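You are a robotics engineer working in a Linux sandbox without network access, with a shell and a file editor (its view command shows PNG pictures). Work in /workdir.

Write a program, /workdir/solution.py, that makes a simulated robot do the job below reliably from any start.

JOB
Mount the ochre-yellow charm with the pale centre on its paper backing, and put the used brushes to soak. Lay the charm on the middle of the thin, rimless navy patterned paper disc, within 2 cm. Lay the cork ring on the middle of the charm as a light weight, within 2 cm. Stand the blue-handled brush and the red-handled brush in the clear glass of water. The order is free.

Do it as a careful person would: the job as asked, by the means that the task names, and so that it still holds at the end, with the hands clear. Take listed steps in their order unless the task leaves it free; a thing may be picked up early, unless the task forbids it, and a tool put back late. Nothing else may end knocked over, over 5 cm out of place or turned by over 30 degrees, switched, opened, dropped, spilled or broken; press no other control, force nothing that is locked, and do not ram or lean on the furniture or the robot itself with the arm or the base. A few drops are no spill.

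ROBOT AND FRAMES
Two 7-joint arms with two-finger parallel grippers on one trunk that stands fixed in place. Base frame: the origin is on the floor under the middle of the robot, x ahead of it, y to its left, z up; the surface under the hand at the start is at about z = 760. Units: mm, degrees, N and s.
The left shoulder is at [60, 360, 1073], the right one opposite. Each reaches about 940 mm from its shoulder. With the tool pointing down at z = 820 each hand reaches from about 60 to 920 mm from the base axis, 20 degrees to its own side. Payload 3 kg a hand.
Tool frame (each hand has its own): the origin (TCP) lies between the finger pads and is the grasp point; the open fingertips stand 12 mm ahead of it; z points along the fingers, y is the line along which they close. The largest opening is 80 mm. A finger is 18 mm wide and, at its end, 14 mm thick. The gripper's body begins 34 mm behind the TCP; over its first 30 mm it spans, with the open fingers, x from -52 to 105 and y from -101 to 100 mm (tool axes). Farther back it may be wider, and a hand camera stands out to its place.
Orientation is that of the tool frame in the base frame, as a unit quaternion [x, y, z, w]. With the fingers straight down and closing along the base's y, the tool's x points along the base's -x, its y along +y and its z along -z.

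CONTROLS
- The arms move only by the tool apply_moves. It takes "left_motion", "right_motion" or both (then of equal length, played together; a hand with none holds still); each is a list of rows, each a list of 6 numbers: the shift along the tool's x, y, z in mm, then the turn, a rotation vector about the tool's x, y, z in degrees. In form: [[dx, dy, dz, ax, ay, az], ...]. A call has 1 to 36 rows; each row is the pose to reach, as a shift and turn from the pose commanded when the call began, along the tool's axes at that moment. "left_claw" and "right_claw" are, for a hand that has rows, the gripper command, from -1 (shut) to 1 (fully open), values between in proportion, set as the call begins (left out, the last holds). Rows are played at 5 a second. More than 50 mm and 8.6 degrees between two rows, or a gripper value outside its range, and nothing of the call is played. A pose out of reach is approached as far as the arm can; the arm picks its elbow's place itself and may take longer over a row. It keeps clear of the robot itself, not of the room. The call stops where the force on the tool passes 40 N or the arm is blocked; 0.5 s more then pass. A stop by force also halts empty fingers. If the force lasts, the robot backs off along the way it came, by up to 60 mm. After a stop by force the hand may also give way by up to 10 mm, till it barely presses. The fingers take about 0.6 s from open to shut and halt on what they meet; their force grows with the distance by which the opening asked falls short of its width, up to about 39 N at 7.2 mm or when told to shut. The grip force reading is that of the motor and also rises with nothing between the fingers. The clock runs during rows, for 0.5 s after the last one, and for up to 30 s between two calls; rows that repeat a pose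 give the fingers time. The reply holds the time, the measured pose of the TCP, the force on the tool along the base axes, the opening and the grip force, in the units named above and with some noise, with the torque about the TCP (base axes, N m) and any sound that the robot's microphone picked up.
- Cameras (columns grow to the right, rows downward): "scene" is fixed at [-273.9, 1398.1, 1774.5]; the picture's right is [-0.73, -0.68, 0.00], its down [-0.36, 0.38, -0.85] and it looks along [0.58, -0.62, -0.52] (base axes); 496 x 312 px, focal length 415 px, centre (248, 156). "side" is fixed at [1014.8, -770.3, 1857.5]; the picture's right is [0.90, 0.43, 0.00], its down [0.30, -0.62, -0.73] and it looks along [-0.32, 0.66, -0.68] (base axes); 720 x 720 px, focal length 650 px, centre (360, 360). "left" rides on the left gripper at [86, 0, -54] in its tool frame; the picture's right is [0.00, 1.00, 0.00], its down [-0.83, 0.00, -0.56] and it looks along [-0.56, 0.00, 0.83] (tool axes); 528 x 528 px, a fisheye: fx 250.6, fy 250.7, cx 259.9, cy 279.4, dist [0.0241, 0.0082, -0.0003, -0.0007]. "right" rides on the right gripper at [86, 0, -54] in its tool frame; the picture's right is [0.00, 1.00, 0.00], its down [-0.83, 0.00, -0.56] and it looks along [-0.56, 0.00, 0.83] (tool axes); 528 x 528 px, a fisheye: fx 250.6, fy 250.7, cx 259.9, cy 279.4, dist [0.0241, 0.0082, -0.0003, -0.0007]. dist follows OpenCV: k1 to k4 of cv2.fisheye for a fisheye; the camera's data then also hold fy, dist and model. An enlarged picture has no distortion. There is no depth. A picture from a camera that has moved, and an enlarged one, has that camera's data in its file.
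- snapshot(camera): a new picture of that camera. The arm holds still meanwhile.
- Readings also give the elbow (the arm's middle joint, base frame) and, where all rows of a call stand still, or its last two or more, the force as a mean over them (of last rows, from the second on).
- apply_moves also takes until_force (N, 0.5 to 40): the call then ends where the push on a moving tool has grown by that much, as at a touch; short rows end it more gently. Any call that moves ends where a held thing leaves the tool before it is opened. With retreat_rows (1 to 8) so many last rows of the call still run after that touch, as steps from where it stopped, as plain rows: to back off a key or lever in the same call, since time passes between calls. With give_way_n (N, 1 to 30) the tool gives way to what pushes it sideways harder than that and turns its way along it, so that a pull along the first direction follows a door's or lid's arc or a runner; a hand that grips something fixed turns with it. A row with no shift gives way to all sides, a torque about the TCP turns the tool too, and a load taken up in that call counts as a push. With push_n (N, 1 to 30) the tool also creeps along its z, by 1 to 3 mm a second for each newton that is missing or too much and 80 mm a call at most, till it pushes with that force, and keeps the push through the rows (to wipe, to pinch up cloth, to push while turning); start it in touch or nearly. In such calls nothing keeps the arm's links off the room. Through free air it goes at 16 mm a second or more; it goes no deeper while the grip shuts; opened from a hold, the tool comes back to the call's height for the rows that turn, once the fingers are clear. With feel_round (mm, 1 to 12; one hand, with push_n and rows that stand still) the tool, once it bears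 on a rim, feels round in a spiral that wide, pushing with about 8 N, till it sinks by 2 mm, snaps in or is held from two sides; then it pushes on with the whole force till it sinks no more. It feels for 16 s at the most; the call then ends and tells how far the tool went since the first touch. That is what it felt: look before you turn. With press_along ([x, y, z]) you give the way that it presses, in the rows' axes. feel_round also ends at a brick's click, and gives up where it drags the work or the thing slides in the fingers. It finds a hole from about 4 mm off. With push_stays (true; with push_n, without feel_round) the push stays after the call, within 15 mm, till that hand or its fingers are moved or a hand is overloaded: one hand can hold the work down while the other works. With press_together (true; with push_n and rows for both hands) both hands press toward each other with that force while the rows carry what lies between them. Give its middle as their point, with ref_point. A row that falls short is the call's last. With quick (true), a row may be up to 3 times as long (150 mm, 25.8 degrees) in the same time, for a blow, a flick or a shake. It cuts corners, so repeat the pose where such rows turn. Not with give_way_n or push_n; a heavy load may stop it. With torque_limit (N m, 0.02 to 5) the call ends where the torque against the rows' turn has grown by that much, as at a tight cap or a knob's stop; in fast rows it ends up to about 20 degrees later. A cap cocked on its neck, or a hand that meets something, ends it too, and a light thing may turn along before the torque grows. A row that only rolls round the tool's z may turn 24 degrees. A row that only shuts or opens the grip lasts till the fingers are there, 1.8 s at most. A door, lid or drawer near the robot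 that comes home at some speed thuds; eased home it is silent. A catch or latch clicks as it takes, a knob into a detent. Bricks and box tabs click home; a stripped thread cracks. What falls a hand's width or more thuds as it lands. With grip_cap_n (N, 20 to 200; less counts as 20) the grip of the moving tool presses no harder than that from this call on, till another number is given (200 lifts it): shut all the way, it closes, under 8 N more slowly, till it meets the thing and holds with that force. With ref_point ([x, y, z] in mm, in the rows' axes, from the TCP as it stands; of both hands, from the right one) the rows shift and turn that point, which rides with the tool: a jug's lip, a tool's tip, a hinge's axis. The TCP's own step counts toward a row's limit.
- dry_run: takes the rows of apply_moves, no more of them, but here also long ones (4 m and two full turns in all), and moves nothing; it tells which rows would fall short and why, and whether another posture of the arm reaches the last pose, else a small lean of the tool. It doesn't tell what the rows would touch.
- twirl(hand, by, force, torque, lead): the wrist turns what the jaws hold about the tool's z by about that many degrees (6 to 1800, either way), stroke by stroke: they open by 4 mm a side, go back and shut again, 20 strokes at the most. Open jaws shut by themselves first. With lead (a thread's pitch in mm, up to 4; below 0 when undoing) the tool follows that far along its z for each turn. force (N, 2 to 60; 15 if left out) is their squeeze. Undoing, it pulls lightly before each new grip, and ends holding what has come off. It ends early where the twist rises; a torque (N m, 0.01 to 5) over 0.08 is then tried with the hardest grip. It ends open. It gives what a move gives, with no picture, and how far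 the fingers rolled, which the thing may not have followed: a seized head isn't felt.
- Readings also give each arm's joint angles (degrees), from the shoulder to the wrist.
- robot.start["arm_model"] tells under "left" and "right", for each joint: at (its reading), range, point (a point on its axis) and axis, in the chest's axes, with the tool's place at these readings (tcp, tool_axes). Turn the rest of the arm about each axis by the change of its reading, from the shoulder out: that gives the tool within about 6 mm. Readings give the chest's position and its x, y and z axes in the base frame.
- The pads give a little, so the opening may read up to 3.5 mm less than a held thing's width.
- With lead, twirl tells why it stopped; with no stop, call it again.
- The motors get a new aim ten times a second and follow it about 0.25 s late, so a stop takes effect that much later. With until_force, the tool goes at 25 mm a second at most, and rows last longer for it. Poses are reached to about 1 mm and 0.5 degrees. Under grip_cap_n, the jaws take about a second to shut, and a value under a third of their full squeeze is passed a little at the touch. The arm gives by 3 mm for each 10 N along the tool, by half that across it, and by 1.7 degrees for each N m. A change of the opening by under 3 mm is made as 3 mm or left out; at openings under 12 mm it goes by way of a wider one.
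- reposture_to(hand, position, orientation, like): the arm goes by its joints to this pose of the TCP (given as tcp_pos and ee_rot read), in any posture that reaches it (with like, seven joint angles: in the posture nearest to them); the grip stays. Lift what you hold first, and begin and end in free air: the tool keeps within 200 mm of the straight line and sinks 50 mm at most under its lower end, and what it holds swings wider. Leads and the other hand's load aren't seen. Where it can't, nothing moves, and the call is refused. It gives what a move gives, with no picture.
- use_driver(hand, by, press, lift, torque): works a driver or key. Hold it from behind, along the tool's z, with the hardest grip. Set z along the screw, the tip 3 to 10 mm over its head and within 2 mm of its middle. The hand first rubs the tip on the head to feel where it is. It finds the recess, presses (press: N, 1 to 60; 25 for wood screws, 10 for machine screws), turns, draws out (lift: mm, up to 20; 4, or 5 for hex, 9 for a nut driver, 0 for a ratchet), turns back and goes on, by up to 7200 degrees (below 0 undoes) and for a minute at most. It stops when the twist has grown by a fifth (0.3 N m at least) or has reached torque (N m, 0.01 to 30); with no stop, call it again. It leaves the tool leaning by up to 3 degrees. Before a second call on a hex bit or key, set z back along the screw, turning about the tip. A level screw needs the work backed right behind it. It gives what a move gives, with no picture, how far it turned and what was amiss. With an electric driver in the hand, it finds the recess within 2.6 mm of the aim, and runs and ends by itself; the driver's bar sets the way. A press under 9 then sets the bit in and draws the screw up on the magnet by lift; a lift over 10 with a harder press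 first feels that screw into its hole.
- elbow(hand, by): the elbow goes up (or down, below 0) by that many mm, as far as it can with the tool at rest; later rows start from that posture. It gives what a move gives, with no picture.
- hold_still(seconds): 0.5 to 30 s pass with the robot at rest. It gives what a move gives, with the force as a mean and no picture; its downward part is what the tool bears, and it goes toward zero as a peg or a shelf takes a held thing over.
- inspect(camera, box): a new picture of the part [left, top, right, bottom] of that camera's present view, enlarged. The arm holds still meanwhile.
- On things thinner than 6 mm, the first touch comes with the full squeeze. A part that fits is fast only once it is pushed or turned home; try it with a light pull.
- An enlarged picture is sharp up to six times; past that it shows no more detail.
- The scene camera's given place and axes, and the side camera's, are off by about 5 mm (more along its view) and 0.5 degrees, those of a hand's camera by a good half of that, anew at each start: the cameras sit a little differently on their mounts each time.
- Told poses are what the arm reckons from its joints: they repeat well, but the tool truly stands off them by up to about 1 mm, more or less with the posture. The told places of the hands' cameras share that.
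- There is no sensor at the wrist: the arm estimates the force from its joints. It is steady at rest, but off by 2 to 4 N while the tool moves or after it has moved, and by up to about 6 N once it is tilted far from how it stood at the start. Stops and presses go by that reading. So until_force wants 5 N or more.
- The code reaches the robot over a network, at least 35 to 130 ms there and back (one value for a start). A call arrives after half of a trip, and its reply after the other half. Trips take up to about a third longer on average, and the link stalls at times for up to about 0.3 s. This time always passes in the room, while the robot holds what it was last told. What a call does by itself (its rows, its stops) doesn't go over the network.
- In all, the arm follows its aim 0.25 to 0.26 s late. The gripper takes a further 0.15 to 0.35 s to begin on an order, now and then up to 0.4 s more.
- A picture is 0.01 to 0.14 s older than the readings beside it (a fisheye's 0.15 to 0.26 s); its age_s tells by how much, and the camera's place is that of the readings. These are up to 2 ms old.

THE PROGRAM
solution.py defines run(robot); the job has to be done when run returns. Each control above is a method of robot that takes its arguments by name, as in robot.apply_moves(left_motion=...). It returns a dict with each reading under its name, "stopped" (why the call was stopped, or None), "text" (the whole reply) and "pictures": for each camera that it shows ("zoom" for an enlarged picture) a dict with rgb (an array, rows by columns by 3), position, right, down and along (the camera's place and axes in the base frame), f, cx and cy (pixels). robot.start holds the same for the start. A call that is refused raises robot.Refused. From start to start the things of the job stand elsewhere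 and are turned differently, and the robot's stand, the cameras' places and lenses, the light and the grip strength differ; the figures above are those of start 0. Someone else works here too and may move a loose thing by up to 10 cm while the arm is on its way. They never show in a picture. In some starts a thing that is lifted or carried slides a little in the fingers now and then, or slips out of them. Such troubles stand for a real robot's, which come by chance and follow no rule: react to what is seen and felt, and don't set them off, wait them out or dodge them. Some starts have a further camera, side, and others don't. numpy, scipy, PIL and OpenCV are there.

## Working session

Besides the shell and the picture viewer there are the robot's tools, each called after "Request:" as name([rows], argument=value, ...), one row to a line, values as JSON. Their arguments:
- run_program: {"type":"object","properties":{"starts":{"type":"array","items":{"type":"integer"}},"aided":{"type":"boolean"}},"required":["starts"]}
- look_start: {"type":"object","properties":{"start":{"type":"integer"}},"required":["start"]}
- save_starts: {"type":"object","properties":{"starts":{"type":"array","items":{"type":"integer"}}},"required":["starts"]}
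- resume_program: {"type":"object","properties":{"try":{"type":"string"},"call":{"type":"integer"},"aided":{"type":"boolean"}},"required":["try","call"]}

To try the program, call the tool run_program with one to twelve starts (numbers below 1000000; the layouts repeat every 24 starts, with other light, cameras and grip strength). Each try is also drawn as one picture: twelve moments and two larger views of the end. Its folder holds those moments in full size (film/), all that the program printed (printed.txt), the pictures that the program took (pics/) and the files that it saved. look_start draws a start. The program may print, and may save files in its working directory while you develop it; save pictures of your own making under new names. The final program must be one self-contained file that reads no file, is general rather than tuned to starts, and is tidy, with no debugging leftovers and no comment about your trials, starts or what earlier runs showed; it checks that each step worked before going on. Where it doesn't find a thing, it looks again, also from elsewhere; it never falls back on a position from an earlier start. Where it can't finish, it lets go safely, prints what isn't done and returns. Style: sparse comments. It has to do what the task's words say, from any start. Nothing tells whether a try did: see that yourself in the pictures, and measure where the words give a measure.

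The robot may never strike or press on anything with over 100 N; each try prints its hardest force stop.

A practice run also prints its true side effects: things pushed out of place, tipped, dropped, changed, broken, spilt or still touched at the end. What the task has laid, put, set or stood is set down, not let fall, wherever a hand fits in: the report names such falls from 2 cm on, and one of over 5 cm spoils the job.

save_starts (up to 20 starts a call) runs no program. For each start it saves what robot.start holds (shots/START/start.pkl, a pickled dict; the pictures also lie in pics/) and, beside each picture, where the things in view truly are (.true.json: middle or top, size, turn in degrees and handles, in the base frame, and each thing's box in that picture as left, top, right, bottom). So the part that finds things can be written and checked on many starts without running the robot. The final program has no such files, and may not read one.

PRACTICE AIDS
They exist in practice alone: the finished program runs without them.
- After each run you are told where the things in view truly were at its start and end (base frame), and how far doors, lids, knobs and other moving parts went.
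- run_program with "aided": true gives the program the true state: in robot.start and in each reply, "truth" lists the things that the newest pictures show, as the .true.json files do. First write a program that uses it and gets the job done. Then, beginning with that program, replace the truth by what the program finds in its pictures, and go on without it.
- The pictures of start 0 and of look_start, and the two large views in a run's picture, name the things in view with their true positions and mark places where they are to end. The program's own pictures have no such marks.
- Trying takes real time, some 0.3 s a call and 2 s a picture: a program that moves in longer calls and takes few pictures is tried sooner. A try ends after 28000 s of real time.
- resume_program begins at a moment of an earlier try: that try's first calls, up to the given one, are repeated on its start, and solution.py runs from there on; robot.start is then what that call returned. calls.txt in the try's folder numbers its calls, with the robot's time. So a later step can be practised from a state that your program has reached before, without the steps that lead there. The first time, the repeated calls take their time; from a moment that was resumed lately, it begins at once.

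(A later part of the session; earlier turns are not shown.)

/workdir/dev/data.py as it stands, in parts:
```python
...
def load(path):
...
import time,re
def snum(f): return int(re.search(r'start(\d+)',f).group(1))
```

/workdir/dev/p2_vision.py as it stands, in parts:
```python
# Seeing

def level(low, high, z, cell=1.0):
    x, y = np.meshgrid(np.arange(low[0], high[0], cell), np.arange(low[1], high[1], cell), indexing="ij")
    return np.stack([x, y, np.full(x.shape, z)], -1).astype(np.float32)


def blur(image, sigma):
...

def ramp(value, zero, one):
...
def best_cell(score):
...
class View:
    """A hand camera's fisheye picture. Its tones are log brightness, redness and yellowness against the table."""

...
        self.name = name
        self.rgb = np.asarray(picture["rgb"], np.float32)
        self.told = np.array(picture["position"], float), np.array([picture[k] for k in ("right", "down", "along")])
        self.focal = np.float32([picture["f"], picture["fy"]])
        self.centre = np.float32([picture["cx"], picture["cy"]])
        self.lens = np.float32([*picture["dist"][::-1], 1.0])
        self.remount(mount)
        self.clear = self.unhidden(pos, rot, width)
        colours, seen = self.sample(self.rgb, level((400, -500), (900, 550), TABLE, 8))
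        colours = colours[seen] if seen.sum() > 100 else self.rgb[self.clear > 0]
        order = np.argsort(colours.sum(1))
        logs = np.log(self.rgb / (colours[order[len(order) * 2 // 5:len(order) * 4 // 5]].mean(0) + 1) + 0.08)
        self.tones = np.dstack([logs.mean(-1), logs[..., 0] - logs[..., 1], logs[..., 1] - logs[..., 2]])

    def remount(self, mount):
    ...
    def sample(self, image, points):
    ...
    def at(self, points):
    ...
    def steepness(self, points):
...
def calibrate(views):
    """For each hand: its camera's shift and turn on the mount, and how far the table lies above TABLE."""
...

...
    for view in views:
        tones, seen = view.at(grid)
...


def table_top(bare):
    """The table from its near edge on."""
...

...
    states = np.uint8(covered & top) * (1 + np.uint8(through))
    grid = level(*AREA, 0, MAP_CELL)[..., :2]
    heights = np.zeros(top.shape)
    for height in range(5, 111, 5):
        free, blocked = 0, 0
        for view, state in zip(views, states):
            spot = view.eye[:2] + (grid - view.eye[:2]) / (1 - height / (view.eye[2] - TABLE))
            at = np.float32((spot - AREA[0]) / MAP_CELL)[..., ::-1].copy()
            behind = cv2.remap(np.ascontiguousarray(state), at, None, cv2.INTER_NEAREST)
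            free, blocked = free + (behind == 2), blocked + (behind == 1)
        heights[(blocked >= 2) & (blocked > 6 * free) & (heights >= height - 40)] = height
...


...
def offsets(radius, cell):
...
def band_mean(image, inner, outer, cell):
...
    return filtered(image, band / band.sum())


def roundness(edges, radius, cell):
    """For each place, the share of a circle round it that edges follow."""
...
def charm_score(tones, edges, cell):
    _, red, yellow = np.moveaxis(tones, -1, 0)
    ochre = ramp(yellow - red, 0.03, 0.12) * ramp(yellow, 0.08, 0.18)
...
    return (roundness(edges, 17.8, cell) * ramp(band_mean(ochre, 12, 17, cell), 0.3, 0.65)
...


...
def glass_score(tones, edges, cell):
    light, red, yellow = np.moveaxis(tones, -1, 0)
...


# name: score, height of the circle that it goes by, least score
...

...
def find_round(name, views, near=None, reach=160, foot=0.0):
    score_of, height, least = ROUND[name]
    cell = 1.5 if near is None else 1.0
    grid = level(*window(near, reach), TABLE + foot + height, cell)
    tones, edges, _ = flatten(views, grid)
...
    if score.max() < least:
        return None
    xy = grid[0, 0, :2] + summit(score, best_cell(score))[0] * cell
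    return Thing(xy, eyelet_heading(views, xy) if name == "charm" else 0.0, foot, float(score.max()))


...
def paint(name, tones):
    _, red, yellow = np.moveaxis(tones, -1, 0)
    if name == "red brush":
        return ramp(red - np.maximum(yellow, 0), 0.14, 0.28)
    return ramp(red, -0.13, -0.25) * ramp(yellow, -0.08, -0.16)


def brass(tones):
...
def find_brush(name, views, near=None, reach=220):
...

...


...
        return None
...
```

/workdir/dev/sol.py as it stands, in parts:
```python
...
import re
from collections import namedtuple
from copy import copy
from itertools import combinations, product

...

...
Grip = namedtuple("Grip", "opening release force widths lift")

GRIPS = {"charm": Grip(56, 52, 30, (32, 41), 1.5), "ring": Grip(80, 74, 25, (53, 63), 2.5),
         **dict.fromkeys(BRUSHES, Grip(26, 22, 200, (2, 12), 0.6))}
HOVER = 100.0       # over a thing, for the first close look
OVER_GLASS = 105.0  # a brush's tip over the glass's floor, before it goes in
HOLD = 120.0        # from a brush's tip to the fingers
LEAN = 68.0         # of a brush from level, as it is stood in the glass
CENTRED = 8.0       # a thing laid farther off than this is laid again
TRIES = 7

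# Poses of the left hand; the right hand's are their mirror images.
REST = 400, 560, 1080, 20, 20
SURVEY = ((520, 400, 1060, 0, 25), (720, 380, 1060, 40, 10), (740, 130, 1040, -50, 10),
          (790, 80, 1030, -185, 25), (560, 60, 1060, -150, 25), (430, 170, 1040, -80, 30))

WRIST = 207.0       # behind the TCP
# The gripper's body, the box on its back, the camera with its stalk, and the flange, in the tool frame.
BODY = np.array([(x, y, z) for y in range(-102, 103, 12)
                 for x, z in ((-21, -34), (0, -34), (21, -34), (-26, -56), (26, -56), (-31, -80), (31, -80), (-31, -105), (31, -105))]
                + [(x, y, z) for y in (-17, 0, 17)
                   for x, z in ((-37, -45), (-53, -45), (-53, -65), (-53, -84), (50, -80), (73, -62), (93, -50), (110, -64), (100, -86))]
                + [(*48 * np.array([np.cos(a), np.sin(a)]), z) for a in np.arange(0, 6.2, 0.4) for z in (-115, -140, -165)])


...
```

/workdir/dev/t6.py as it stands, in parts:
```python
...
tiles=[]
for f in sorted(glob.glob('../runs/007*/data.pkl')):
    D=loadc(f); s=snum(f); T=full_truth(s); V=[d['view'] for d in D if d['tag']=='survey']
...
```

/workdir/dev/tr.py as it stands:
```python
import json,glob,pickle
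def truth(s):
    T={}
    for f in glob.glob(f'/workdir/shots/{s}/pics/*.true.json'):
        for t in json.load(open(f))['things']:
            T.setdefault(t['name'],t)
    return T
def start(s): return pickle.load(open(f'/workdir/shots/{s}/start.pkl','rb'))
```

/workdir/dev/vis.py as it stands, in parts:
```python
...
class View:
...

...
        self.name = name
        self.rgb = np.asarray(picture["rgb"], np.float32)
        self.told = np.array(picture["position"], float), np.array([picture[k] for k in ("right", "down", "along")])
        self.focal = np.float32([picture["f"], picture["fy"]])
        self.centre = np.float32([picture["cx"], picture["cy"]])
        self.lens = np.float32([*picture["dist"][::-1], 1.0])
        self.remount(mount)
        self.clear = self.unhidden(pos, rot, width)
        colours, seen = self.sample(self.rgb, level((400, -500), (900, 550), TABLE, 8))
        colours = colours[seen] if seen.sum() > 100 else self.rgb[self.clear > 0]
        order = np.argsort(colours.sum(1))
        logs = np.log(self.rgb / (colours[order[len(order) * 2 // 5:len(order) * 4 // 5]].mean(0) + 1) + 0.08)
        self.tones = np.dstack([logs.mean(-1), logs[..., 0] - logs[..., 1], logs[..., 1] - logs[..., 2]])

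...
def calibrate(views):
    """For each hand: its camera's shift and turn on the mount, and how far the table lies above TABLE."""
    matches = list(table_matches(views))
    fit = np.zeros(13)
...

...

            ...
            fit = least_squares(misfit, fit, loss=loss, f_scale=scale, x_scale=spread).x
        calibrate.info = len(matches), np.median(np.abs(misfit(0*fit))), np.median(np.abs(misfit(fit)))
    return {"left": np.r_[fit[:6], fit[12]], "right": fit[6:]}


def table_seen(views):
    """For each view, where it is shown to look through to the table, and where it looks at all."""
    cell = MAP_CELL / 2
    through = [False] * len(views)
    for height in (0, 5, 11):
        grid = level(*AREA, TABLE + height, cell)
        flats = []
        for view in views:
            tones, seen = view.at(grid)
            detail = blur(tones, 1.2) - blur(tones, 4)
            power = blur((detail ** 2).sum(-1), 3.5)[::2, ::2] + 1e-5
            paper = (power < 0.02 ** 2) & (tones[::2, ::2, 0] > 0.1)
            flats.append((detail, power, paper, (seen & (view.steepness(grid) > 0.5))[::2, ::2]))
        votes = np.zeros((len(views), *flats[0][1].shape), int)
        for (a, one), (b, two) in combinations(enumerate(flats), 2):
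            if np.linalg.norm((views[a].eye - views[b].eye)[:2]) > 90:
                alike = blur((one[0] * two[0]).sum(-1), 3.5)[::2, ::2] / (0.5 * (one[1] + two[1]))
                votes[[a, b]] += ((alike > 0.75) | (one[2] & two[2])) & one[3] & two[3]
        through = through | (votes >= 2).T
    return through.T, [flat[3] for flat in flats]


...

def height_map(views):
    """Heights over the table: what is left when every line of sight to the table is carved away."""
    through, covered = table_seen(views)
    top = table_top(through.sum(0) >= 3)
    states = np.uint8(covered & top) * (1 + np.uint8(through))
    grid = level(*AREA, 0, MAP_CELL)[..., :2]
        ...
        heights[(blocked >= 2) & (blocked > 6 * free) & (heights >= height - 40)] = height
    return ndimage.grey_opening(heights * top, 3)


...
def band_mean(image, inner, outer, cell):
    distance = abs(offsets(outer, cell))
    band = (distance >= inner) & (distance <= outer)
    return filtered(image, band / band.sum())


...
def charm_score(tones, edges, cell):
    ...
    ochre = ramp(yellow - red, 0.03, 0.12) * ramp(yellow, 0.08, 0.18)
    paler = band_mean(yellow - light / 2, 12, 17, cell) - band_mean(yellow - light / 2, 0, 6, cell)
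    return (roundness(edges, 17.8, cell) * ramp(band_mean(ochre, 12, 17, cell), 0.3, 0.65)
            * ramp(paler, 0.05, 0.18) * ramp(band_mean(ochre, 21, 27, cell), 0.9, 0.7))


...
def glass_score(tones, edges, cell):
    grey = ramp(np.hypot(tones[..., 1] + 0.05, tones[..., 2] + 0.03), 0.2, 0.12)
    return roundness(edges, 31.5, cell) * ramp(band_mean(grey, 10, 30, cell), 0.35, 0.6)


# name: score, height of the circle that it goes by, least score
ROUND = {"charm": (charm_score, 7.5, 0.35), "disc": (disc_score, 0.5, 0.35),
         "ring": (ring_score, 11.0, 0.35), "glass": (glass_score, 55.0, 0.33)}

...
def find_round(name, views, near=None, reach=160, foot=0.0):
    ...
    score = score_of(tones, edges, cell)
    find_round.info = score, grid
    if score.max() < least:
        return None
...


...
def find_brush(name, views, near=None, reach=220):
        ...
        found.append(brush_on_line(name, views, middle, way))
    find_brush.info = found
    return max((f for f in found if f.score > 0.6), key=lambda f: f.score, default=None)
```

View /workdir/dev/m.png

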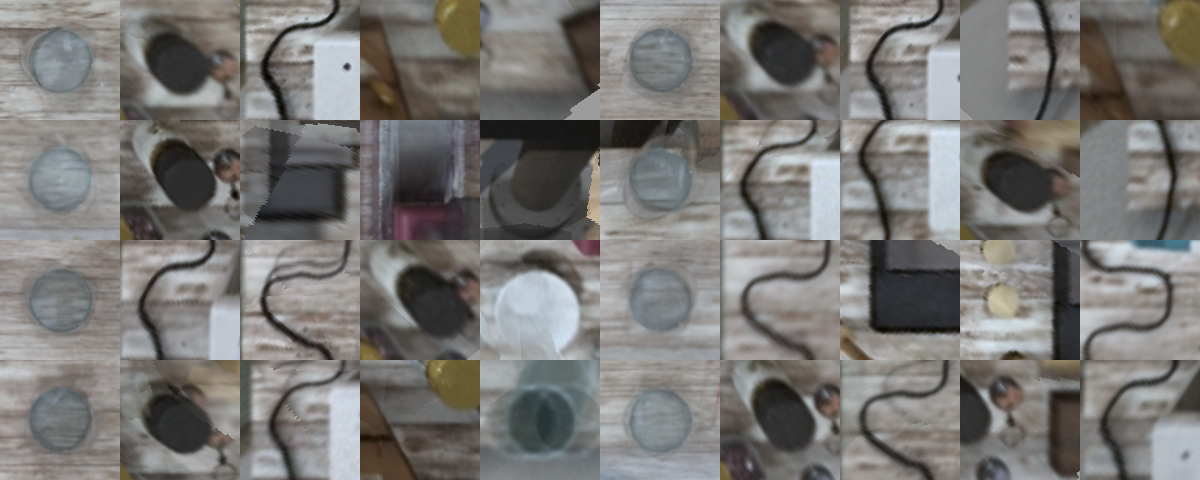

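```bash
cd /workdir/dev; python3 - <<'E'
v=open('vis.py').read()
v=v[v.index("def level("):]
v=v.replace("        calibrate.info = len(matches), np.median(np.abs(misfit(0*fit))), np.median(np.abs(misfit(fit)))\n","").replace("    find_round.info = score, grid\n","").replace("    find_brush.info = found\n","")
v=v.replace('''    paler = band_mean(yellow - light / 2, 12, 17, cell) - band_mean(yellow - light / 2, 0, 6, cell)
    return (roundness(edges, 17.8, cell) * ramp(band_mean(ochre, 12, 17, cell), 0.3, 0.65)
            * ramp(paler, 0.05, 0.18) * ramp(band_mean(ochre, 21, 27, cell), 0.9, 0.7))
''','''    paler = band_mean(yellow, 12, 17, cell) - band_mean(yellow, 0, 6, cell)
    return (roundness(edges, 17.8, cell) * ramp(band_mean(ochre, 12, 17, cell), 0.3, 0.65)
            * ramp(paler, 0.04, 0.14) * ramp(band_mean(ochre, 21, 27, cell), 0.9, 0.7))
''').replace('''    light, red, yellow = np.moveaxis(tones, -1, 0)
    ochre''','''    _, red, yellow = np.moveaxis(tones, -1, 0)
    ochre''')
v=v.replace('''    grey = ramp(np.hypot(tones[..., 1] + 0.05, tones[..., 2] + 0.03), 0.2, 0.12)
    return roundness(edges, 31.5, cell) * ramp(band_mean(grey, 10, 30, cell), 0.35, 0.6)
''','''    light, red, yellow = np.moveaxis(tones, -1, 0)
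    grey = ramp(np.hypot(red + 0.05, yellow + 0.03), 0.2, 0.12)
    darker, cooler = (band_mean(tone, 37, 48, cell) - band_mean(tone, 0, 30, cell)
                      for tone in (light, np.clip(red, -0.1, 0.06)))
    return (roundness(edges, 31.5, cell) * ramp(band_mean(grey, 10, 30, cell), 0.3, 0.5)
            * ramp(darker, 0.55, 0.35) * ramp(cooler, -0.005, 0.03))
''')
v=v.replace('''ROUND = {"charm": (charm_score, 7.5, 0.35), "disc": (disc_score, 0.5, 0.35),
         "ring": (ring_score, 11.0, 0.35), "glass": (glass_score, 55.0, 0.33)}''','''ROUND = {"charm": (charm_score, 7.5, 0.5), "disc": (disc_score, 0.5, 0.45),
         "ring": (ring_score, 11.0, 0.5), "glass": (glass_score, 55.0, 0.45)}''')
v=v.replace('''    """For each view, where it is shown to look through to the table, and where it looks at all."""
    cell = MAP_CELL / 2
    through = [False] * len(views)
    for height in (0, 5, 11):
        grid = level(*AREA, TABLE + height, cell)
        flats = []
        for view in views:
            tones, seen = view.at(grid)
            detail = blur(tones, 1.2) - blur(tones, 4)
            power = blur((detail ** 2).sum(-1), 3.5)[::2, ::2] + 1e-5
            paper = (power < 0.02 ** 2) & (tones[::2, ::2, 0] > 0.1)
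            flats.append((detail, power, paper, (seen & (view.steepness(grid) > 0.5))[::2, ::2]))
        votes = np.zeros((len(views), *flats[0][1].shape), int)
        for (a, one), (b, two) in combinations(enumerate(flats), 2):
            if np.linalg.norm((views[a].eye - views[b].eye)[:2]) > 90:
                alike = blur((one[0] * two[0]).sum(-1), 3.5)[::2, ::2] / (0.5 * (one[1] + two[1]))
                votes[[a, b]] += ((alike > 0.75) | (one[2] & two[2])) & one[3] & two[3]
        through = through | (votes >= 2).T
    return through.T, [flat[3] for flat in flats]
''','''    """For each view: where others agree that it shows a surface at this height, and where it looks at all."""
    grid = level(*AREA, TABLE + height, MAP_CELL / 2)
    detail, power, paper, covered = [], [], [], []
    for view in views:
        tones, seen = view.at(grid)
        detail.append(blur(tones, 1.2) - blur(tones, 4))
        power.append(blur((detail[-1] ** 2).sum(-1), 3.5)[::2, ::2] + 1e-5)
        paper.append((power[-1] < 0.02 ** 2) & (tones[::2, ::2, 0] > 0.1))
        covered.append((seen & (view.steepness(grid) > 0.5))[::2, ::2])
    votes = np.zeros(np.shape(covered), int)
    for a, b in combinations(range(len(views)), 2):
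        if distance(views[a].eye, views[b].eye) > 90:
            alike = 2 * blur((detail[a] * detail[b]).sum(-1), 3.5)[::2, ::2] / (power[a] + power[b])
            votes[[a, b]] += ((alike > 0.75) | (paper[a] & paper[b])) & covered[a] & covered[b]
    return votes >= 2, np.array(covered)
''').replace("def table_seen(views):","def surface_seen(views, height):")
v=v.replace('''def height_map(views):
    """Heights over the table: what is left when every line of sight to the table is carved away."""
    through, covered = table_seen(views)
    top = table_top(through.sum(0) >= 3)
''','''def map_table(views):
    """Where the table is bare, and the heights left when every line of sight to it is carved away."""
    through, covered = surface_seen(views, 0)
    bare = through.sum(0) >= 3
    through |= surface_seen(views, 5)[0] | surface_seen(views, 11)[0]
    top = table_top(bare)
''').replace("    return ndimage.grey_opening(heights * top, 3)","    return bare & top, ndimage.grey_opening(heights * top, 3)")
v=v.replace('''    distance = abs(offsets(outer, cell))
    band = (distance >= inner) & (distance <= outer)''','''    radius = abs(offsets(outer, cell))
    band = (radius >= inner) & (radius <= outer)''')
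v=v.replace("def __init__(self, picture, name, pos, rot, width, mount=np.zeros(7)):","def __init__(self, picture, name, pos, rot, width, mount):")
v=v.replace('''    score = score_of(tones, edges, cell)
''','''    score = score_of(tones, edges, cell) * (np.hypot(grid[..., 0], grid[..., 1]) < WORK_RADIUS)
''')
v+='''

def find_standing(name, views, glass):
    """Tip and end of a brush that stands in the glass on its bristles."""
    feet = np.array([(x, y, FLOOR + 2) for x, y in product(range(-25, 26, 5), repeat=2) if np.hypot(x, y) < 28])
    rims = np.array([(*r * unit(a), RIM) for r in (29, 21, 12) for a in range(0, 360, 90 // r)])
    ways = (rims[:, None] - feet).reshape(-1, 3)
    ways /= np.linalg.norm(ways, axis=1, keepdims=True)
    tips = np.tile(feet, (len(rims), 1)) + [*glass, TABLE]
    along = np.arange(66, BRUSH + 24, 4)
    points = tips[:, None] + ways[:, None] * along[:, None]
    shown = np.array([view.sample(blur(ndimage.maximum_filter(paint(name, view.tones), 3), 1), points)[0] for view in views])
    match = shown[..., along < BRUSH].mean(2)
    best = np.argmax(match.mean(0) - 0.2 * shown[..., along > BRUSH].mean((0, 2)))
    return (tips[best], tips[best] + BRUSH * ways[best]) if match[:, best].min() > 0.65 else None


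def find_held_brush(name, view, pivot, way, side):
    """Tip and direction of a brush that may have slid or turned in the pads, from the two ends of its head."""
    along, across = np.arange(15.0, 240.0, 0.5), np.arange(-14.0, 15.0)
    line = pivot + along[:, None] * way
    tones, _ = view.at(line[:, None] + across[:, None] * side)
    core, rim = abs(across) <= 3, abs(across) >= 11
    handle = paint(name, tones)[:, core].max(1)
    warmth = tones[..., 1] + tones[..., 2]
    head = brass(tones)[:, core].max(1) * ramp(warmth[:, core].mean(1) - warmth[:, rim].mean(1), 0.05, 0.2)
    collar = int(np.argmax(np.cumsum(handle - 0.5)))
    tip = collar + int(np.argmax(np.cumsum(head[collar:] - 0.4)))
    if collar < 10 or tip - collar < 40:
        return None
    turns, reaches = np.meshgrid(np.radians(np.arange(-45, 45, 0.25)), np.arange(60, BRUSH, 0.5))
    ways = np.cos(turns)[..., None] * way + np.sin(turns)[..., None] * np.cross(side, way)
    misfit = (0.02 * turns) ** 2
    for index, short in ((tip, 0), (collar, HEAD)):
        rays = pivot + ways * (reaches - short)[..., None] - view.eye
        misfit += ((normalised(rays) - normalised(line[index] - view.eye)) ** 2).sum(-1)
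    best = tuple(best_cell(-misfit))
    return (pivot + ways[best] * reaches[best], ways[best]) if misfit[best] < 0.03 ** 2 else None
'''
v=v.replace('''    ways = (rims[:, None] - feet).reshape(-1, 3)
    ways /= np.linalg.norm(ways, axis=1, keepdims=True)
''','''    ways = normalised((rims[:, None] - feet).reshape(-1, 3))
''')
open('p2_vision.py','w').write("# Seeing\n\n"+v+"\n\n")
E
cat > p1_head.py <<'E'
"""Lay the ochre charm on its navy disc and the cork ring on the charm; stand two brushes in the glass.

A pose is [x, y, z, yaw, tilt]. The fingers always close level; the hand camera lies opposite the yaw's
heading, and a positive tilt points the fingers toward the camera's side.
"""

import re
from collections import namedtuple
from itertools import combinations, product

import cv2
import numpy as np
from scipy import ndimage
from scipy.optimize import least_squares
from scipy.spatial import cKDTree
from scipy.spatial.transform import Rotation

TABLE = 760.0
AREA = (180.0, -620.0), (1060.0, 700.0)
WORK_RADIUS = 1000.0
MAP_CELL = 3.0
BRUSH, HEAD = 180.0, 45.0
FLOOR, RIM = 6.0, 85.0
RADIUS = {"disc": 19.0, "charm": 19.0, "ring": 30.0, "glass": 37.0}
HEIGHT = {"disc": 0.5, "charm": 8.0, "ring": 12.0, "glass": RIM}
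BRUSHES = "blue brush", "red brush"

Thing = namedtuple("Thing", "xy heading foot score")


class Trouble(Exception):
    """A step did not go as it should."""


# Geometry

def unit(degrees):
    return np.array([np.cos(np.radians(degrees)), np.sin(np.radians(degrees))])


def heading(vector):
    return float(np.degrees(np.arctan2(vector[1], vector[0])))


def wrap(degrees, about=0.0):
    return (degrees - about + 180.0) % 360.0 - 180.0 + about


def distance(a, b):
    return float(np.hypot(a[0] - b[0], a[1] - b[1]))


def normalised(vectors):
    return vectors / np.linalg.norm(vectors, axis=-1, keepdims=True)


def axes(pose):
    (cy, sy), (ct, st) = unit(pose[3]), unit(pose[4])
    return np.array([[-cy, -sy, 0], [-sy, cy, 0], [0, 0, -1]]) @ np.array([[ct, 0, st], [0, 1, 0], [-st, 0, ct]])


def shifted(pose, up=0.0, ahead=0.0, aside=0.0):
    return pose + np.r_[ahead * unit(pose[3]) + aside * unit(pose[3] + 90), up, 0, 0]


def fingertip_depth(tilt):
    return float(abs(unit(tilt)) @ [12.0, 7.0])


E
cat > p3_hand.py <<'E'
# Moving

class Arm:
    """The arm's kinematics with the elbow kept up, to tell easy poses from strained ones."""

    def __init__(self, start, name):
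        model, chest, frame = start["arm_model"][name], np.array(start["chest position"]), np.array(start["chest axes"])
        self.home, self.limits = np.array(model["at"]), np.array(model["range"])
        self.points, self.axes = chest + model["point"] @ frame, normalised(model["axis"] @ frame)
        self.tcp, self.tool = chest + model["tcp"] @ frame, (model["tool_axes"] @ frame).T
        self.shoulder = self.points[0]

    def bearing(self, place):
        return heading(place[:2] - self.shoulder[:2])

    def chain(self, joints):
        rot, shift, points, spindles = np.eye(3), np.zeros(3), [], []
        for point, axis, turn in zip(self.points, self.axes, np.radians(joints - self.home)):
            points.append(rot @ point + shift)
            spindles.append(rot @ axis)
            rot = rot @ cv2.Rodrigues(axis * turn)[0]
            shift = points[-1] - rot @ point
        return np.array(points), np.array(spindles), rot @ self.tcp + shift, rot @ self.tool

    def solve(self, pose):
        goal, joints = axes(pose), self.home.copy()
        if np.linalg.norm(pose[:3] - WRIST * goal[:, 2] - self.shoulder) > 815:
            return None
        swing = self.bearing(pose) - self.bearing(self.tcp)
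        joints[0] += swing * self.axes[0, 2]
        joints[6] += (pose[3] - heading(-self.tool[:, 0]) - swing) * self.axes[6, 2]
        for _ in range(20):
            points, spindles, tcp, tool = self.chain(joints)
            error = np.r_[(pose[:3] - tcp) / 300, cv2.Rodrigues(goal @ tool.T)[0].ravel()]
            if np.linalg.norm(error) < 0.003:
                return joints
            jacobian = np.c_[np.cross(spindles, tcp - points) / 300, spindles].T * [1, 1, 0, 1, 1, 1, 1]
            step = np.degrees(jacobian.T @ np.linalg.solve(jacobian @ jacobian.T + 3e-4 * np.eye(6), error))
            joints += step * min(1, 25 / abs(step).max())
        return None

    def strain(self, pose):
        joints = self.solve(pose)
        if joints is None:
            return np.inf
        margins = np.minimum(joints - self.limits[:, 0], self.limits[:, 1] - joints)
        if margins.min() < 0:
            return np.inf
        return float(3 * np.exp(-margins / 12).sum() + 2 * ramp(joints[3], 130, 165) + 2 * ramp(joints[3], 55, 28)
                     + ramp(abs(joints[4]), 90, 150) + 2 * ramp(joints[5], 35, -10))


class Hand:
    """One hand with its camera. While it holds a thing, load is that thing's outline in the tool frame."""

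    def __init__(self, robot, name):
        self.robot, self.name = robot, name
        self.side = 1 if name == "left" else -1
        self.arm = Arm(robot.start, name)
        self.rest = self.mirrored(REST)
        self.mount = np.zeros(7)
        self.held, self.load, self.grasp_tilt, self.grasp_width = None, None, 0.0, 0.0
        self.pose = np.zeros(5)
        self.note(robot.start)

    def mirrored(self, pose):
        return np.multiply(pose, [1.0, self.side, 1.0, self.side, 1.0])

    def note(self, reply):
        self.pos = np.array(reply[self.name + "_tcp_pos"], float)
        self.rot = Rotation.from_quat(reply[self.name + "_ee_rot"]).as_matrix()
        self.width, self.joints = reply[self.name + "_grip_width"], np.array(reply[self.name + "_joint angles"])
        yaw = wrap(heading(self.rot[:, 1]) - 90, self.pose[3])
        self.pose = np.r_[self.pos, yaw, heading([-self.rot[2, 2], self.rot[2, 0]])]
        return reply["stopped"]

    def pose_at(self, place, yaw, tilt):
        """A pose whose yaw is taken the way round that the wrist allows."""
        place = np.array(place, float)
        return np.r_[place, wrap(yaw, self.arm.bearing(place) - 45 * self.side), tilt]

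    def row(self, pose):
        turn = Rotation.from_matrix(self.rot.T @ axes(pose)).as_rotvec(degrees=True)
        return np.r_[self.rot.T @ (pose[:3] - self.pos), turn].tolist()

    def play(self, rows, opening=None, **options):
        if opening is not None:
            options[self.name + "_claw"] = opening / 40.0 - 1
        return self.note(self.robot.apply_moves(**{self.name + "_motion": rows}, **options))

    def glide(self, goal, step, **options):
        way = goal - self.pose
        count = int(1.5 * max(np.linalg.norm(way[:3]) / step, np.hypot(*way[3:]) / 7.0)) + 2
        share = np.minimum(np.arange(1, count + 2) / count, 1)
        poses = self.pose + np.outer(share ** 2 * (3 - 2 * share), way)
        for part in np.array_split(poses, (len(poses) + 23) // 24):
            stopped = self.play([self.row(pose) for pose in part], **options)
            if stopped:
                return stopped
            if np.linalg.norm(self.row(part[-1])[:3]) > 12 or np.linalg.norm(self.row(part[-1])[3:]) > 4:
                raise Trouble(f"the {self.name} arm fell short of a pose")
        return None

    def move(self, goal, step=None, **options):
        stopped = self.glide(goal, step or (22.0 if self.held else 36.0), **options)
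        self.check_hold()
        if stopped:
            raise Trouble(stopped)

    def lower(self, goal, step=8.0, forces=(8, 10)):
        """Move gently; tell whether the way was free. One stop alone may be the force estimate's drift."""
        for force in forces:
            stopped = self.glide(goal, step, until_force=force)
            self.check_hold()
            if not stopped:
                return True
        return False

    def touch_down(self, pose):
        """Go down until the hand or its load bears; tell how far above the pose that is."""
        if self.lower(shifted(pose, 6)):
            for force in (5, 7):
                self.lower(shifted(pose, -12), 1.4, (force,))
                if self.pos[2] < pose[2] + 2.5:
                    break
        return self.pos[2] - pose[2]

    def grip(self, opening, **options):
        self.play([[0.0] * 6] * 3, opening, **options)
        for _ in range(4):
            before = self.width
            self.note(self.robot.hold_still(seconds=0.5))
            if abs(self.width - before) < 0.5:
                break

    def holds(self):
        return self.held is not None and self.width > max(1.0, self.grasp_width - 8)

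    def check_hold(self):
        if self.held and not self.holds():
            raise Trouble(f"the {self.held} slipped out of the fingers")

    def let_go(self, opening):
        self.grip(opening)
        self.held = self.load = None

    def reaches(self, poses):
        rows = []
        for a, b in zip([self.pose, *poses], poses):
            rows += [self.row(pose) for pose in np.linspace(a, b, 2 + int(abs(b[3] - a[3]) / 60))[1:]]
        try:
            text = self.robot.dry_run(**{self.name + "_motion": rows})["text"]
        except self.robot.Refused:
            return False
        short = re.findall(r"short by ([\d.]+) mm and ([\d.]+) degrees", text)
        return "fall short" not in text or (bool(short) and np.array(short, float).max() <= 2)

    def raise_elbow(self):
        if abs(self.joints[2]) > 50 and abs(self.joints[1]) > 20:
            try:
                self.note(self.robot.elbow(hand=self.name, by=200))
            except self.robot.Refused:
                pass

    def view(self, reply):
        return View(reply["pictures"][self.name], self.name, self.pos, self.rot, self.width, self.mount)

    def look(self):
        self.note(self.robot.hold_still(seconds=0.5))
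        return self.view(self.robot.snapshot(camera=self.name))

    def outline(self, pose, opening):
        """Points on the fingers and the load, and on the bulkier parts behind them."""
        rot = axes(pose)
        fingers = [(x, s * (opening / 2 + out), z) for x, s in product((-9, 9), (-1, 1))
                   for out, z in ((0, 12), (14, 12), (15, -2), (26, -20))]
        if self.held:
            fingers = np.vstack([fingers, self.load])
        outward = np.r_[unit(self.arm.bearing(pose)), 0]
        across = normalised(np.cross(rot[:, 2], outward))
        wrist = pose[:3] - WRIST * rot[:, 2] - [0, 0, 55]
        forearm = [wrist - back * np.cross(across, rot[:, 2]) + off * across
                   for back, off in product((30, 60, 90, 120), range(-90, 91, 30))]
        return pose[:3] + fingers @ rot.T, np.vstack([pose[:3] + BODY @ rot.T, forearm])


E
cat > p4_job.py <<'E'
# The job

class Bench:
    """What is known of the table: fixed clutter, and where the job's things were last seen."""

    def __init__(self, views, things):
        self.things, self.standing = things, {}
        bare, heights = map_table(views)
        self.bare = ndimage.uniform_filter(np.float32(bare), 9)
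        grid = level(*AREA, TABLE, MAP_CELL)
        for name, thing in things.items():
            if name in ROUND:
                heights[np.linalg.norm(grid[..., :2] - thing.xy, axis=-1) < RADIUS[name] + 16] = 0
        heights *= ndimage.binary_opening(heights >= 20, iterations=2)
        self.clutter = np.vstack([grid[heights >= h] + [0, 0, h] for h in range(5, 111, 5)])

    def outline(self, name):
        if name in self.standing:
            return np.linspace(*self.standing[name], 46)
        thing = self.things[name]
        if name in BRUSHES:
            half = BRUSH / 2 * unit(thing.heading)
            return np.linspace([*thing.xy + half, TABLE + 4], [*thing.xy - half, TABLE + 4], 46)
        return np.array([(*thing.xy + r * RADIUS[name] * unit(a), TABLE + thing.foot + z)
                         for z in np.arange(HEIGHT[name], -0.1, -4) for r in (0.6, 1) for a in range(0, 360, 10)])

    def obstacles(self, *ignored):
        return cKDTree(np.vstack([self.clutter] + [self.outline(name) for name in self.things if name not in ignored]))

    def bareness(self, points):
        return ndimage.map_coordinates(self.bare, ((points[:, :2] - AREA[0]) / MAP_CELL).T, order=0).min()

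    def gap(self, a, b):
        return distance(self.things[a].xy, self.things[b].xy) if a in self.things and b in self.things else np.inf


def clearance(obstacles, hand, poses, opening):
    fingers, body = (np.vstack(part) for part in zip(*(hand.outline(pose, opening) for pose in poses)))
    return min(2 * obstacles.query(fingers, distance_upper_bound=20)[0].min(),
               obstacles.query(body, distance_upper_bound=40)[0].min(), 40)


def pose_cost(obstacles, hand, pose, opening):
    room = clearance(obstacles, hand, [pose, shifted(pose, 20), shifted(pose, 40)], opening)
    return hand.arm.strain(pose) + 8 * ramp(room, 35, 5) ** 3 if room > 5 else np.inf


def cheapest(options):
    return sorted((option for option in options if np.isfinite(option[0])), key=lambda option: option[0])


class Job:
    def __init__(self, robot):
        self.robot = robot
        self.hands = Hand(robot, "left"), Hand(robot, "right")
        self.table, self.bench = TABLE, None
        self.failed = []

    # Looking

    def sweep(self):
        views = []
        for hand in self.hands:
            self.make_way(hand)
            for pose in SURVEY:
                self.travel(hand, hand.mirrored(pose))
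                views.append(hand.look())
        return views

    def survey(self):
        views = [hand.view(self.robot.start) for hand in self.hands] + self.sweep()
        mounts = calibrate(views)
        for view in views:
            view.remount(mounts[view.name])
        for hand in self.hands:
            hand.mount = mounts[hand.name]
        self.table = TABLE + mounts["left"][6]
        things = {name: find_round(name, views) for name in ROUND} | {name: find_brush(name, views) for name in BRUSHES}
        self.bench = Bench(views, {name: thing for name, thing in things.items() if thing})

    def spot(self, name, views, anywhere=False):
        """Find a thing in these views, near its last place or anywhere, and remember it."""
        things = self.bench.things
        near = None if anywhere or name not in things else things[name].xy
        thing = find_brush(name, views, near) if name in BRUSHES else find_round(name, views, near)
        if thing and name == "ring" and "charm" in things and distance(thing.xy, things["charm"].xy) < 20:
            thing = find_round(name, views, thing.xy, 60, HEIGHT["charm"]) or thing
        if thing:
            things[name] = thing
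        return thing

    def view_of(self, place, height, aside=0.0):
        """A picture from above a place, by the hand that is busy or else the nearer one."""
        hand = min(self.hands, key=lambda h: distance(h.arm.shoulder, place) + 0.5 * distance(h.pos, place) - 1e4 * bool(h.held))
        bearing = hand.arm.bearing(place)
        yaw = np.clip(hand.pose[3], bearing - 45 * hand.side - 135, bearing - 45 * hand.side + 135)
        tilt = hand.grasp_tilt if hand.held else 20
        over = shifted(np.r_[place, TABLE + height, yaw, tilt], ahead=50, aside=aside)
        reach = distance(over, hand.arm.shoulder)
        over[:2] += (np.clip(reach, 370, 760) - reach) * unit(hand.arm.bearing(over))
        while not np.isfinite(hand.arm.strain(shifted(over, 60))) and distance(over, hand.arm.shoulder) > 600:
            over[:2] -= 30 * unit(hand.arm.bearing(over))
        self.make_way(hand)
        self.travel(hand, over)
        return hand.look()

    def locate(self, name):
        """Look for a thing afresh: round its last place, then over the whole table."""
        if name in self.bench.things:
            for height, aside in ((190, 0), (270, 90), (270, -90)):
                if self.spot(name, [self.view_of(self.bench.things[name].xy, height, aside)]):
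                    return
        if any(hand.held for hand in self.hands) or not self.spot(name, self.sweep(), anywhere=True):
            self.bench.things.pop(name, None)
            raise Trouble(f"the {name} is not to be seen")

    def require(self, *names):
        for name in names:
            if name not in self.bench.things:
                self.locate(name)

    def unmoved(self, name, view, within):
        before, now = self.bench.things[name], self.spot(name, [view])
        if not now:
            self.locate(name)
            now = self.bench.things[name]
        return distance(before.xy, now.xy) < within and abs(wrap(before.heading - now.heading)) < (5 if name in BRUSHES else 20)

    # Travelling

    def make_way(self, hand):
        for other in self.hands:
            if other is not hand and distance(other.pos, other.rest) > 20:
                self.travel(other, other.rest)

    def travel(self, hand, goal, opening=None):
        """Up as far as the clutter asks, across, and down to the goal."""
        if np.allclose(hand.pose, goal, atol=1.5) and opening is None:
            return
        path = np.linspace(hand.pose, goal, 40)
        path[:, 2] = max(hand.pos[2], goal[2])
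        if self.bench:
            obstacles = self.bench.obstacles(hand.held, "disc")
            while path[0, 2] < TABLE + 280 and clearance(obstacles, hand, path, max(hand.width, opening or 0)) < 28:
                path[:, 2] += 15
        if path[0, 2] > hand.pos[2] + 5:
            hand.move(path[0])
        hand.move(path[-1], opening=opening)
        if path[-1, 2] > TABLE + 200:
            hand.raise_elbow()
        if path[-1, 2] > goal[2] + 2:
            hand.move(goal)

    # Planning

    def table_pose(self, hand, xy, yaw, tilt, foot=0.0):
        return hand.pose_at([*xy, self.table + foot + fingertip_depth(tilt)], yaw, tilt)

    def shunned(self, pose):
        return sum(3.0 for bad in self.failed if distance(bad, pose) < 14 and abs(wrap(2 * (bad[3] - pose[3]))) < 50)

    def lay_options(self, hand, tilt, name, base, obstacles):
        foot = HEIGHT[base] + GRIPS[name].lift
        poses = (self.table_pose(hand, self.bench.things[base].xy, yaw, tilt, foot) for yaw in range(0, 360, 10))
        return cheapest((pose_cost(obstacles, hand, pose, GRIPS[name].release), pose) for pose in poses)

    def round_grasps(self, name, base):
        """Ways to take the charm or the ring, each with a pose that lays it level on its base."""
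        thing = self.bench.things[name]
        around = self.bench.obstacles(*[other for other in ("disc", "charm", name) if self.bench.gap(name, other) < 40])
        at_base = self.bench.obstacles(name, "charm", "disc")
        for hand, tilt in product(self.hands, (0, 15, 25, 33, 40, -15)):
            lays = self.lay_options(hand, tilt, name, base, at_base) if base else None
            for yaw in range(0, 360, 10):
                eyelet = abs(wrap(2 * (yaw - thing.heading))) / 2 if name == "charm" else 0
                if eyelet > 48 or lays == []:
                    continue
                pose = self.table_pose(hand, thing.xy, yaw, tilt)
                cost = pose_cost(around, hand, pose, GRIPS[name].opening) + 2 * ramp(eyelet, 25, 48) + abs(tilt - 3) / 20
                onward, lay = cheapest((c + abs(p[3] - pose[3]) / 200, p) for c, p in lays)[0] if lays else (0, pose)
                yield cost + onward + self.shunned(pose), hand, pose, lay

    def stand_options(self, hand, name, tip, way):
        """Poses that stand a brush, given in the tool frame, on the glass's floor and lean it toward the rim."""
        glass, obstacles = self.bench.things["glass"].xy, self.bench.obstacles(name)
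        others = [cKDTree(self.bench.outline(other)) for other in self.bench.standing]
        tilt = heading(way[::2]) - LEAN
        empty = copy(hand)
        empty.held = None
        options = []
        for yaw, aside in product(range(0, 360, 15), (-13, -7, 0, 7, 13) if others else (0,)):
            foot = np.r_[glass + aside * unit(yaw + 90) - (8 + 0.3 * abs(aside)) * unit(yaw), self.table + FLOOR + 1]
            rot = axes([0, 0, 0, yaw, tilt])
            pose = hand.pose_at(foot - rot @ tip, yaw, tilt)
            swept = np.linspace(foot, foot - BRUSH * rot @ way, 46) + np.outer(range(0, 100, 5), [0, 0, 1])[:, None]
            tangle = sum(4 * ramp(other.query(swept)[0].min(), 15, 3) for other in others)
            cost = pose_cost(obstacles, empty, pose, GRIPS[name].release) + tangle + abs(aside) / 20 + self.shunned(pose)
            if np.isfinite(cost):
                options.append((cost + 0.5 * hand.arm.strain(shifted(pose, OVER_GLASS)), pose))
        return cheapest(options)

    def brush_grasps(self, name):
        """Ways to take a brush: by the handle for the glass, or anyhow to draw it out of a tight place."""
        thing, obstacles = self.bench.things[name], self.bench.obstacles(name)
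        for hand, tilt in product(self.hands, (-15, 0, 20, 30, 38)):
            way = np.insert(unit(tilt), 1, 0)
            stands = self.stand_options(hand, name, HOLD * way + [0, 0, 10], way) if tilt >= 20 else []
            for reach, turn in product(np.arange(HOLD - 60, HOLD + 25, 12), (180, 0)):
                pose = self.table_pose(hand, thing.xy + (BRUSH / 2 - reach) * unit(thing.heading), thing.heading + turn, tilt)
                cost = pose_cost(obstacles, hand, pose, GRIPS[name].opening) + self.shunned(pose)
                if stands and turn and reach > HOLD - 15:
                    onward, stand = cheapest((c + abs(p[3] - pose[3]) / 300, p) for c, p in stands)[0]
                    yield cost + onward + abs(reach - HOLD) / 30 + abs(tilt - 30) / 25, hand, pose, stand
                else:
                    yield cost + 7 + abs(reach - BRUSH / 2) / 40 + abs(tilt) / 50, hand, pose, None

    def first_in_reach(self, options):
        for _, hand, grasp, onward in cheapest(options)[:12]:
            self.make_way(hand)
            way = [shifted(hand.pose, max(TABLE + 160 - hand.pos[2], 0)), shifted(grasp, HOVER), grasp]
            if hand.reaches(way if onward is None else way + [shifted(grasp, 60), shifted(onward, 60), onward]):
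                return hand, grasp, onward
        raise Trouble("no clear way to take hold")

    # Handling

    def take(self, name, grasps):
        """Pick a thing up; tell with which hand, and whether that hold suits the next step."""
        grip = GRIPS[name]
        for _ in range(5):
            planned = self.bench.things[name]
            hand, grasp, onward = self.first_in_reach(grasps())
            self.travel(hand, shifted(grasp, HOVER), grip.opening)
            if not self.unmoved(name, hand.look(), 8):
                continue
            grasp[:2] += self.bench.things[name].xy - planned.xy
            self.make_way(hand)
            self.travel(hand, shifted(grasp, HOVER))
            if not hand.lower(shifted(grasp, 40)):
                self.failed.append(grasp)
                raise Trouble(f"something is in the way to the {name}")
            if self.unmoved(name, hand.look(), 6):
                break
        else:
            raise Trouble(f"the {name} does not stay where it was seen")
        self.make_way(hand)
        self.travel(hand, shifted(grasp, 40))
        self.failed.append(grasp)
        if hand.touch_down(grasp) > 4:
            raise Trouble(f"the fingers met something beside the {name}")
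        grasp[2] = hand.pos[2]
        hand.move(shifted(grasp, grip.lift + self.bench.things[name].foot))
        hand.grip(0, grip_cap_n=grip.force)
        if not grip.widths[0] < hand.width < grip.widths[1]:
            hand.grip(grip.opening)
            raise Trouble(f"the fingers did not close on the {name}")
        self.failed.pop()
        hand.held, hand.grasp_tilt, hand.grasp_width = name, grasp[4], hand.width
        hand.load = (self.bench.outline(name) + [0, 0, self.table - TABLE] - hand.pos) @ hand.rot
        hand.load[:, 1] -= hand.load[:, 1] if name in BRUSHES else hand.load[:, 1].mean()
        hand.move(shifted(grasp, 35), 10)
        return hand, onward is not None

    def set_down(self, hand, pose):
        name = hand.held
        if hand.touch_down(pose) > 15:
            self.failed.append(pose)
            raise Trouble(f"the {name} met something on its way down")
        hand.let_go(GRIPS[name].release)
        hand.move(shifted(hand.pose, 40), 10)

    def note_load(self, hand):
        """Remember the held thing as lying under the hand, which is where to look for it next."""
        if hand.held in self.bench.things:
            middle = hand.pos + hand.rot @ hand.load.mean(0)
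            self.bench.things[hand.held] = self.bench.things[hand.held]._replace(xy=middle[:2])

    def set_aside(self, hand):
        """Put the held thing down on a roomy, bare spot."""
        name, obstacles = hand.held, self.bench.obstacles(hand.held)
        tilt, room = hand.grasp_tilt, 90
        if name in BRUSHES:
            tilt, room = np.clip(heading((hand.load[0] - hand.load[-1])[::2]), -20, 42), 130
        spots = []
        for x, y, yaw in product(range(300, 800, 40), range(-400, 401, 40), range(0, 360, 30)):
            pose = self.table_pose(hand, (x, y), yaw, tilt, GRIPS[name].lift)
            if 380 < distance(pose, hand.arm.shoulder) < 700:
                points = pose[:3] + hand.load[::9] @ axes(pose).T
                tight = ramp(obstacles.query(points, distance_upper_bound=room)[0].min(), room, 0)
                spots.append((8 * tight + 4 * (1 - self.bench.bareness(points)) + distance(pose, hand.pos) / 300
                              + abs(pose[3] - hand.pose[3]) / 200 + self.shunned(pose), pose))
        spots = cheapest((cost + pose_cost(obstacles, hand, pose, GRIPS[name].release), pose) for cost, pose in cheapest(spots)[:80])
        if not spots:
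            raise Trouble(f"no room to put the {name} down")
        pose = spots[0][1]
        self.travel(hand, shifted(pose, 60))
        self.note_load(hand)
        self.set_down(hand, pose)
        self.locate(name)

    def lay(self, name, base):
        self.require(name, base)
        if name == "charm" and min(self.bench.gap("ring", "charm"), self.bench.gap("ring", "disc")) < 52:
            self.set_aside(self.take("ring", lambda: self.round_grasps("ring", None))[0])
        hand, _ = self.take(name, lambda: self.round_grasps(name, base))
        for _ in range(4):
            options = self.lay_options(hand, hand.grasp_tilt, name, base, self.bench.obstacles(name, "charm", "disc"))
            beside = {"up": 45, "ahead": 25 + 0.9 * hand.grasp_tilt}
            options = cheapest((cost + abs(pose[3] - hand.pose[3]) / 200 + 0.5 * hand.arm.strain(shifted(pose, **beside)), pose)
                               for cost, pose in options)
            if not options:
                raise Trouble(f"the {base} is out of reach with this hold")
            pose = options[0][1]
            self.travel(hand, shifted(pose, **beside))
            view = hand.look()
            steady = self.unmoved(base, view, 6)
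            if name == "ring":
                self.check_mount(view)
            if steady:
                break
        else:
            raise Trouble(f"the {base} does not stay where it was seen")
        pose[:2] = self.bench.things[base].xy
        self.travel(hand, shifted(pose, 45))
        self.note_load(hand)
        self.set_down(hand, pose)
        self.review_stack(name)

    def check_mount(self, view):
        self.spot("disc", [view])
        if self.bench.gap("charm", "disc") > CENTRED:
            raise Trouble("the charm has left the middle of its disc")

    def review_stack(self, top):
        view = self.view_of(self.bench.things[top].xy, 120)
        for name in ("disc", "charm"):
            if name != top:
                self.spot(name, [view])
        if not self.spot(top, [view]):
            self.locate(top)

    def gauge_brush(self, hand, view):
        """Measure how the brush lies in the fingers now; tell how far its tip is from where it was."""
        tip, end = hand.load[[0, -1]]
        way = normalised(tip - end)
        pivot = tip - way * ((tip - [0, 0, 9]) @ way)
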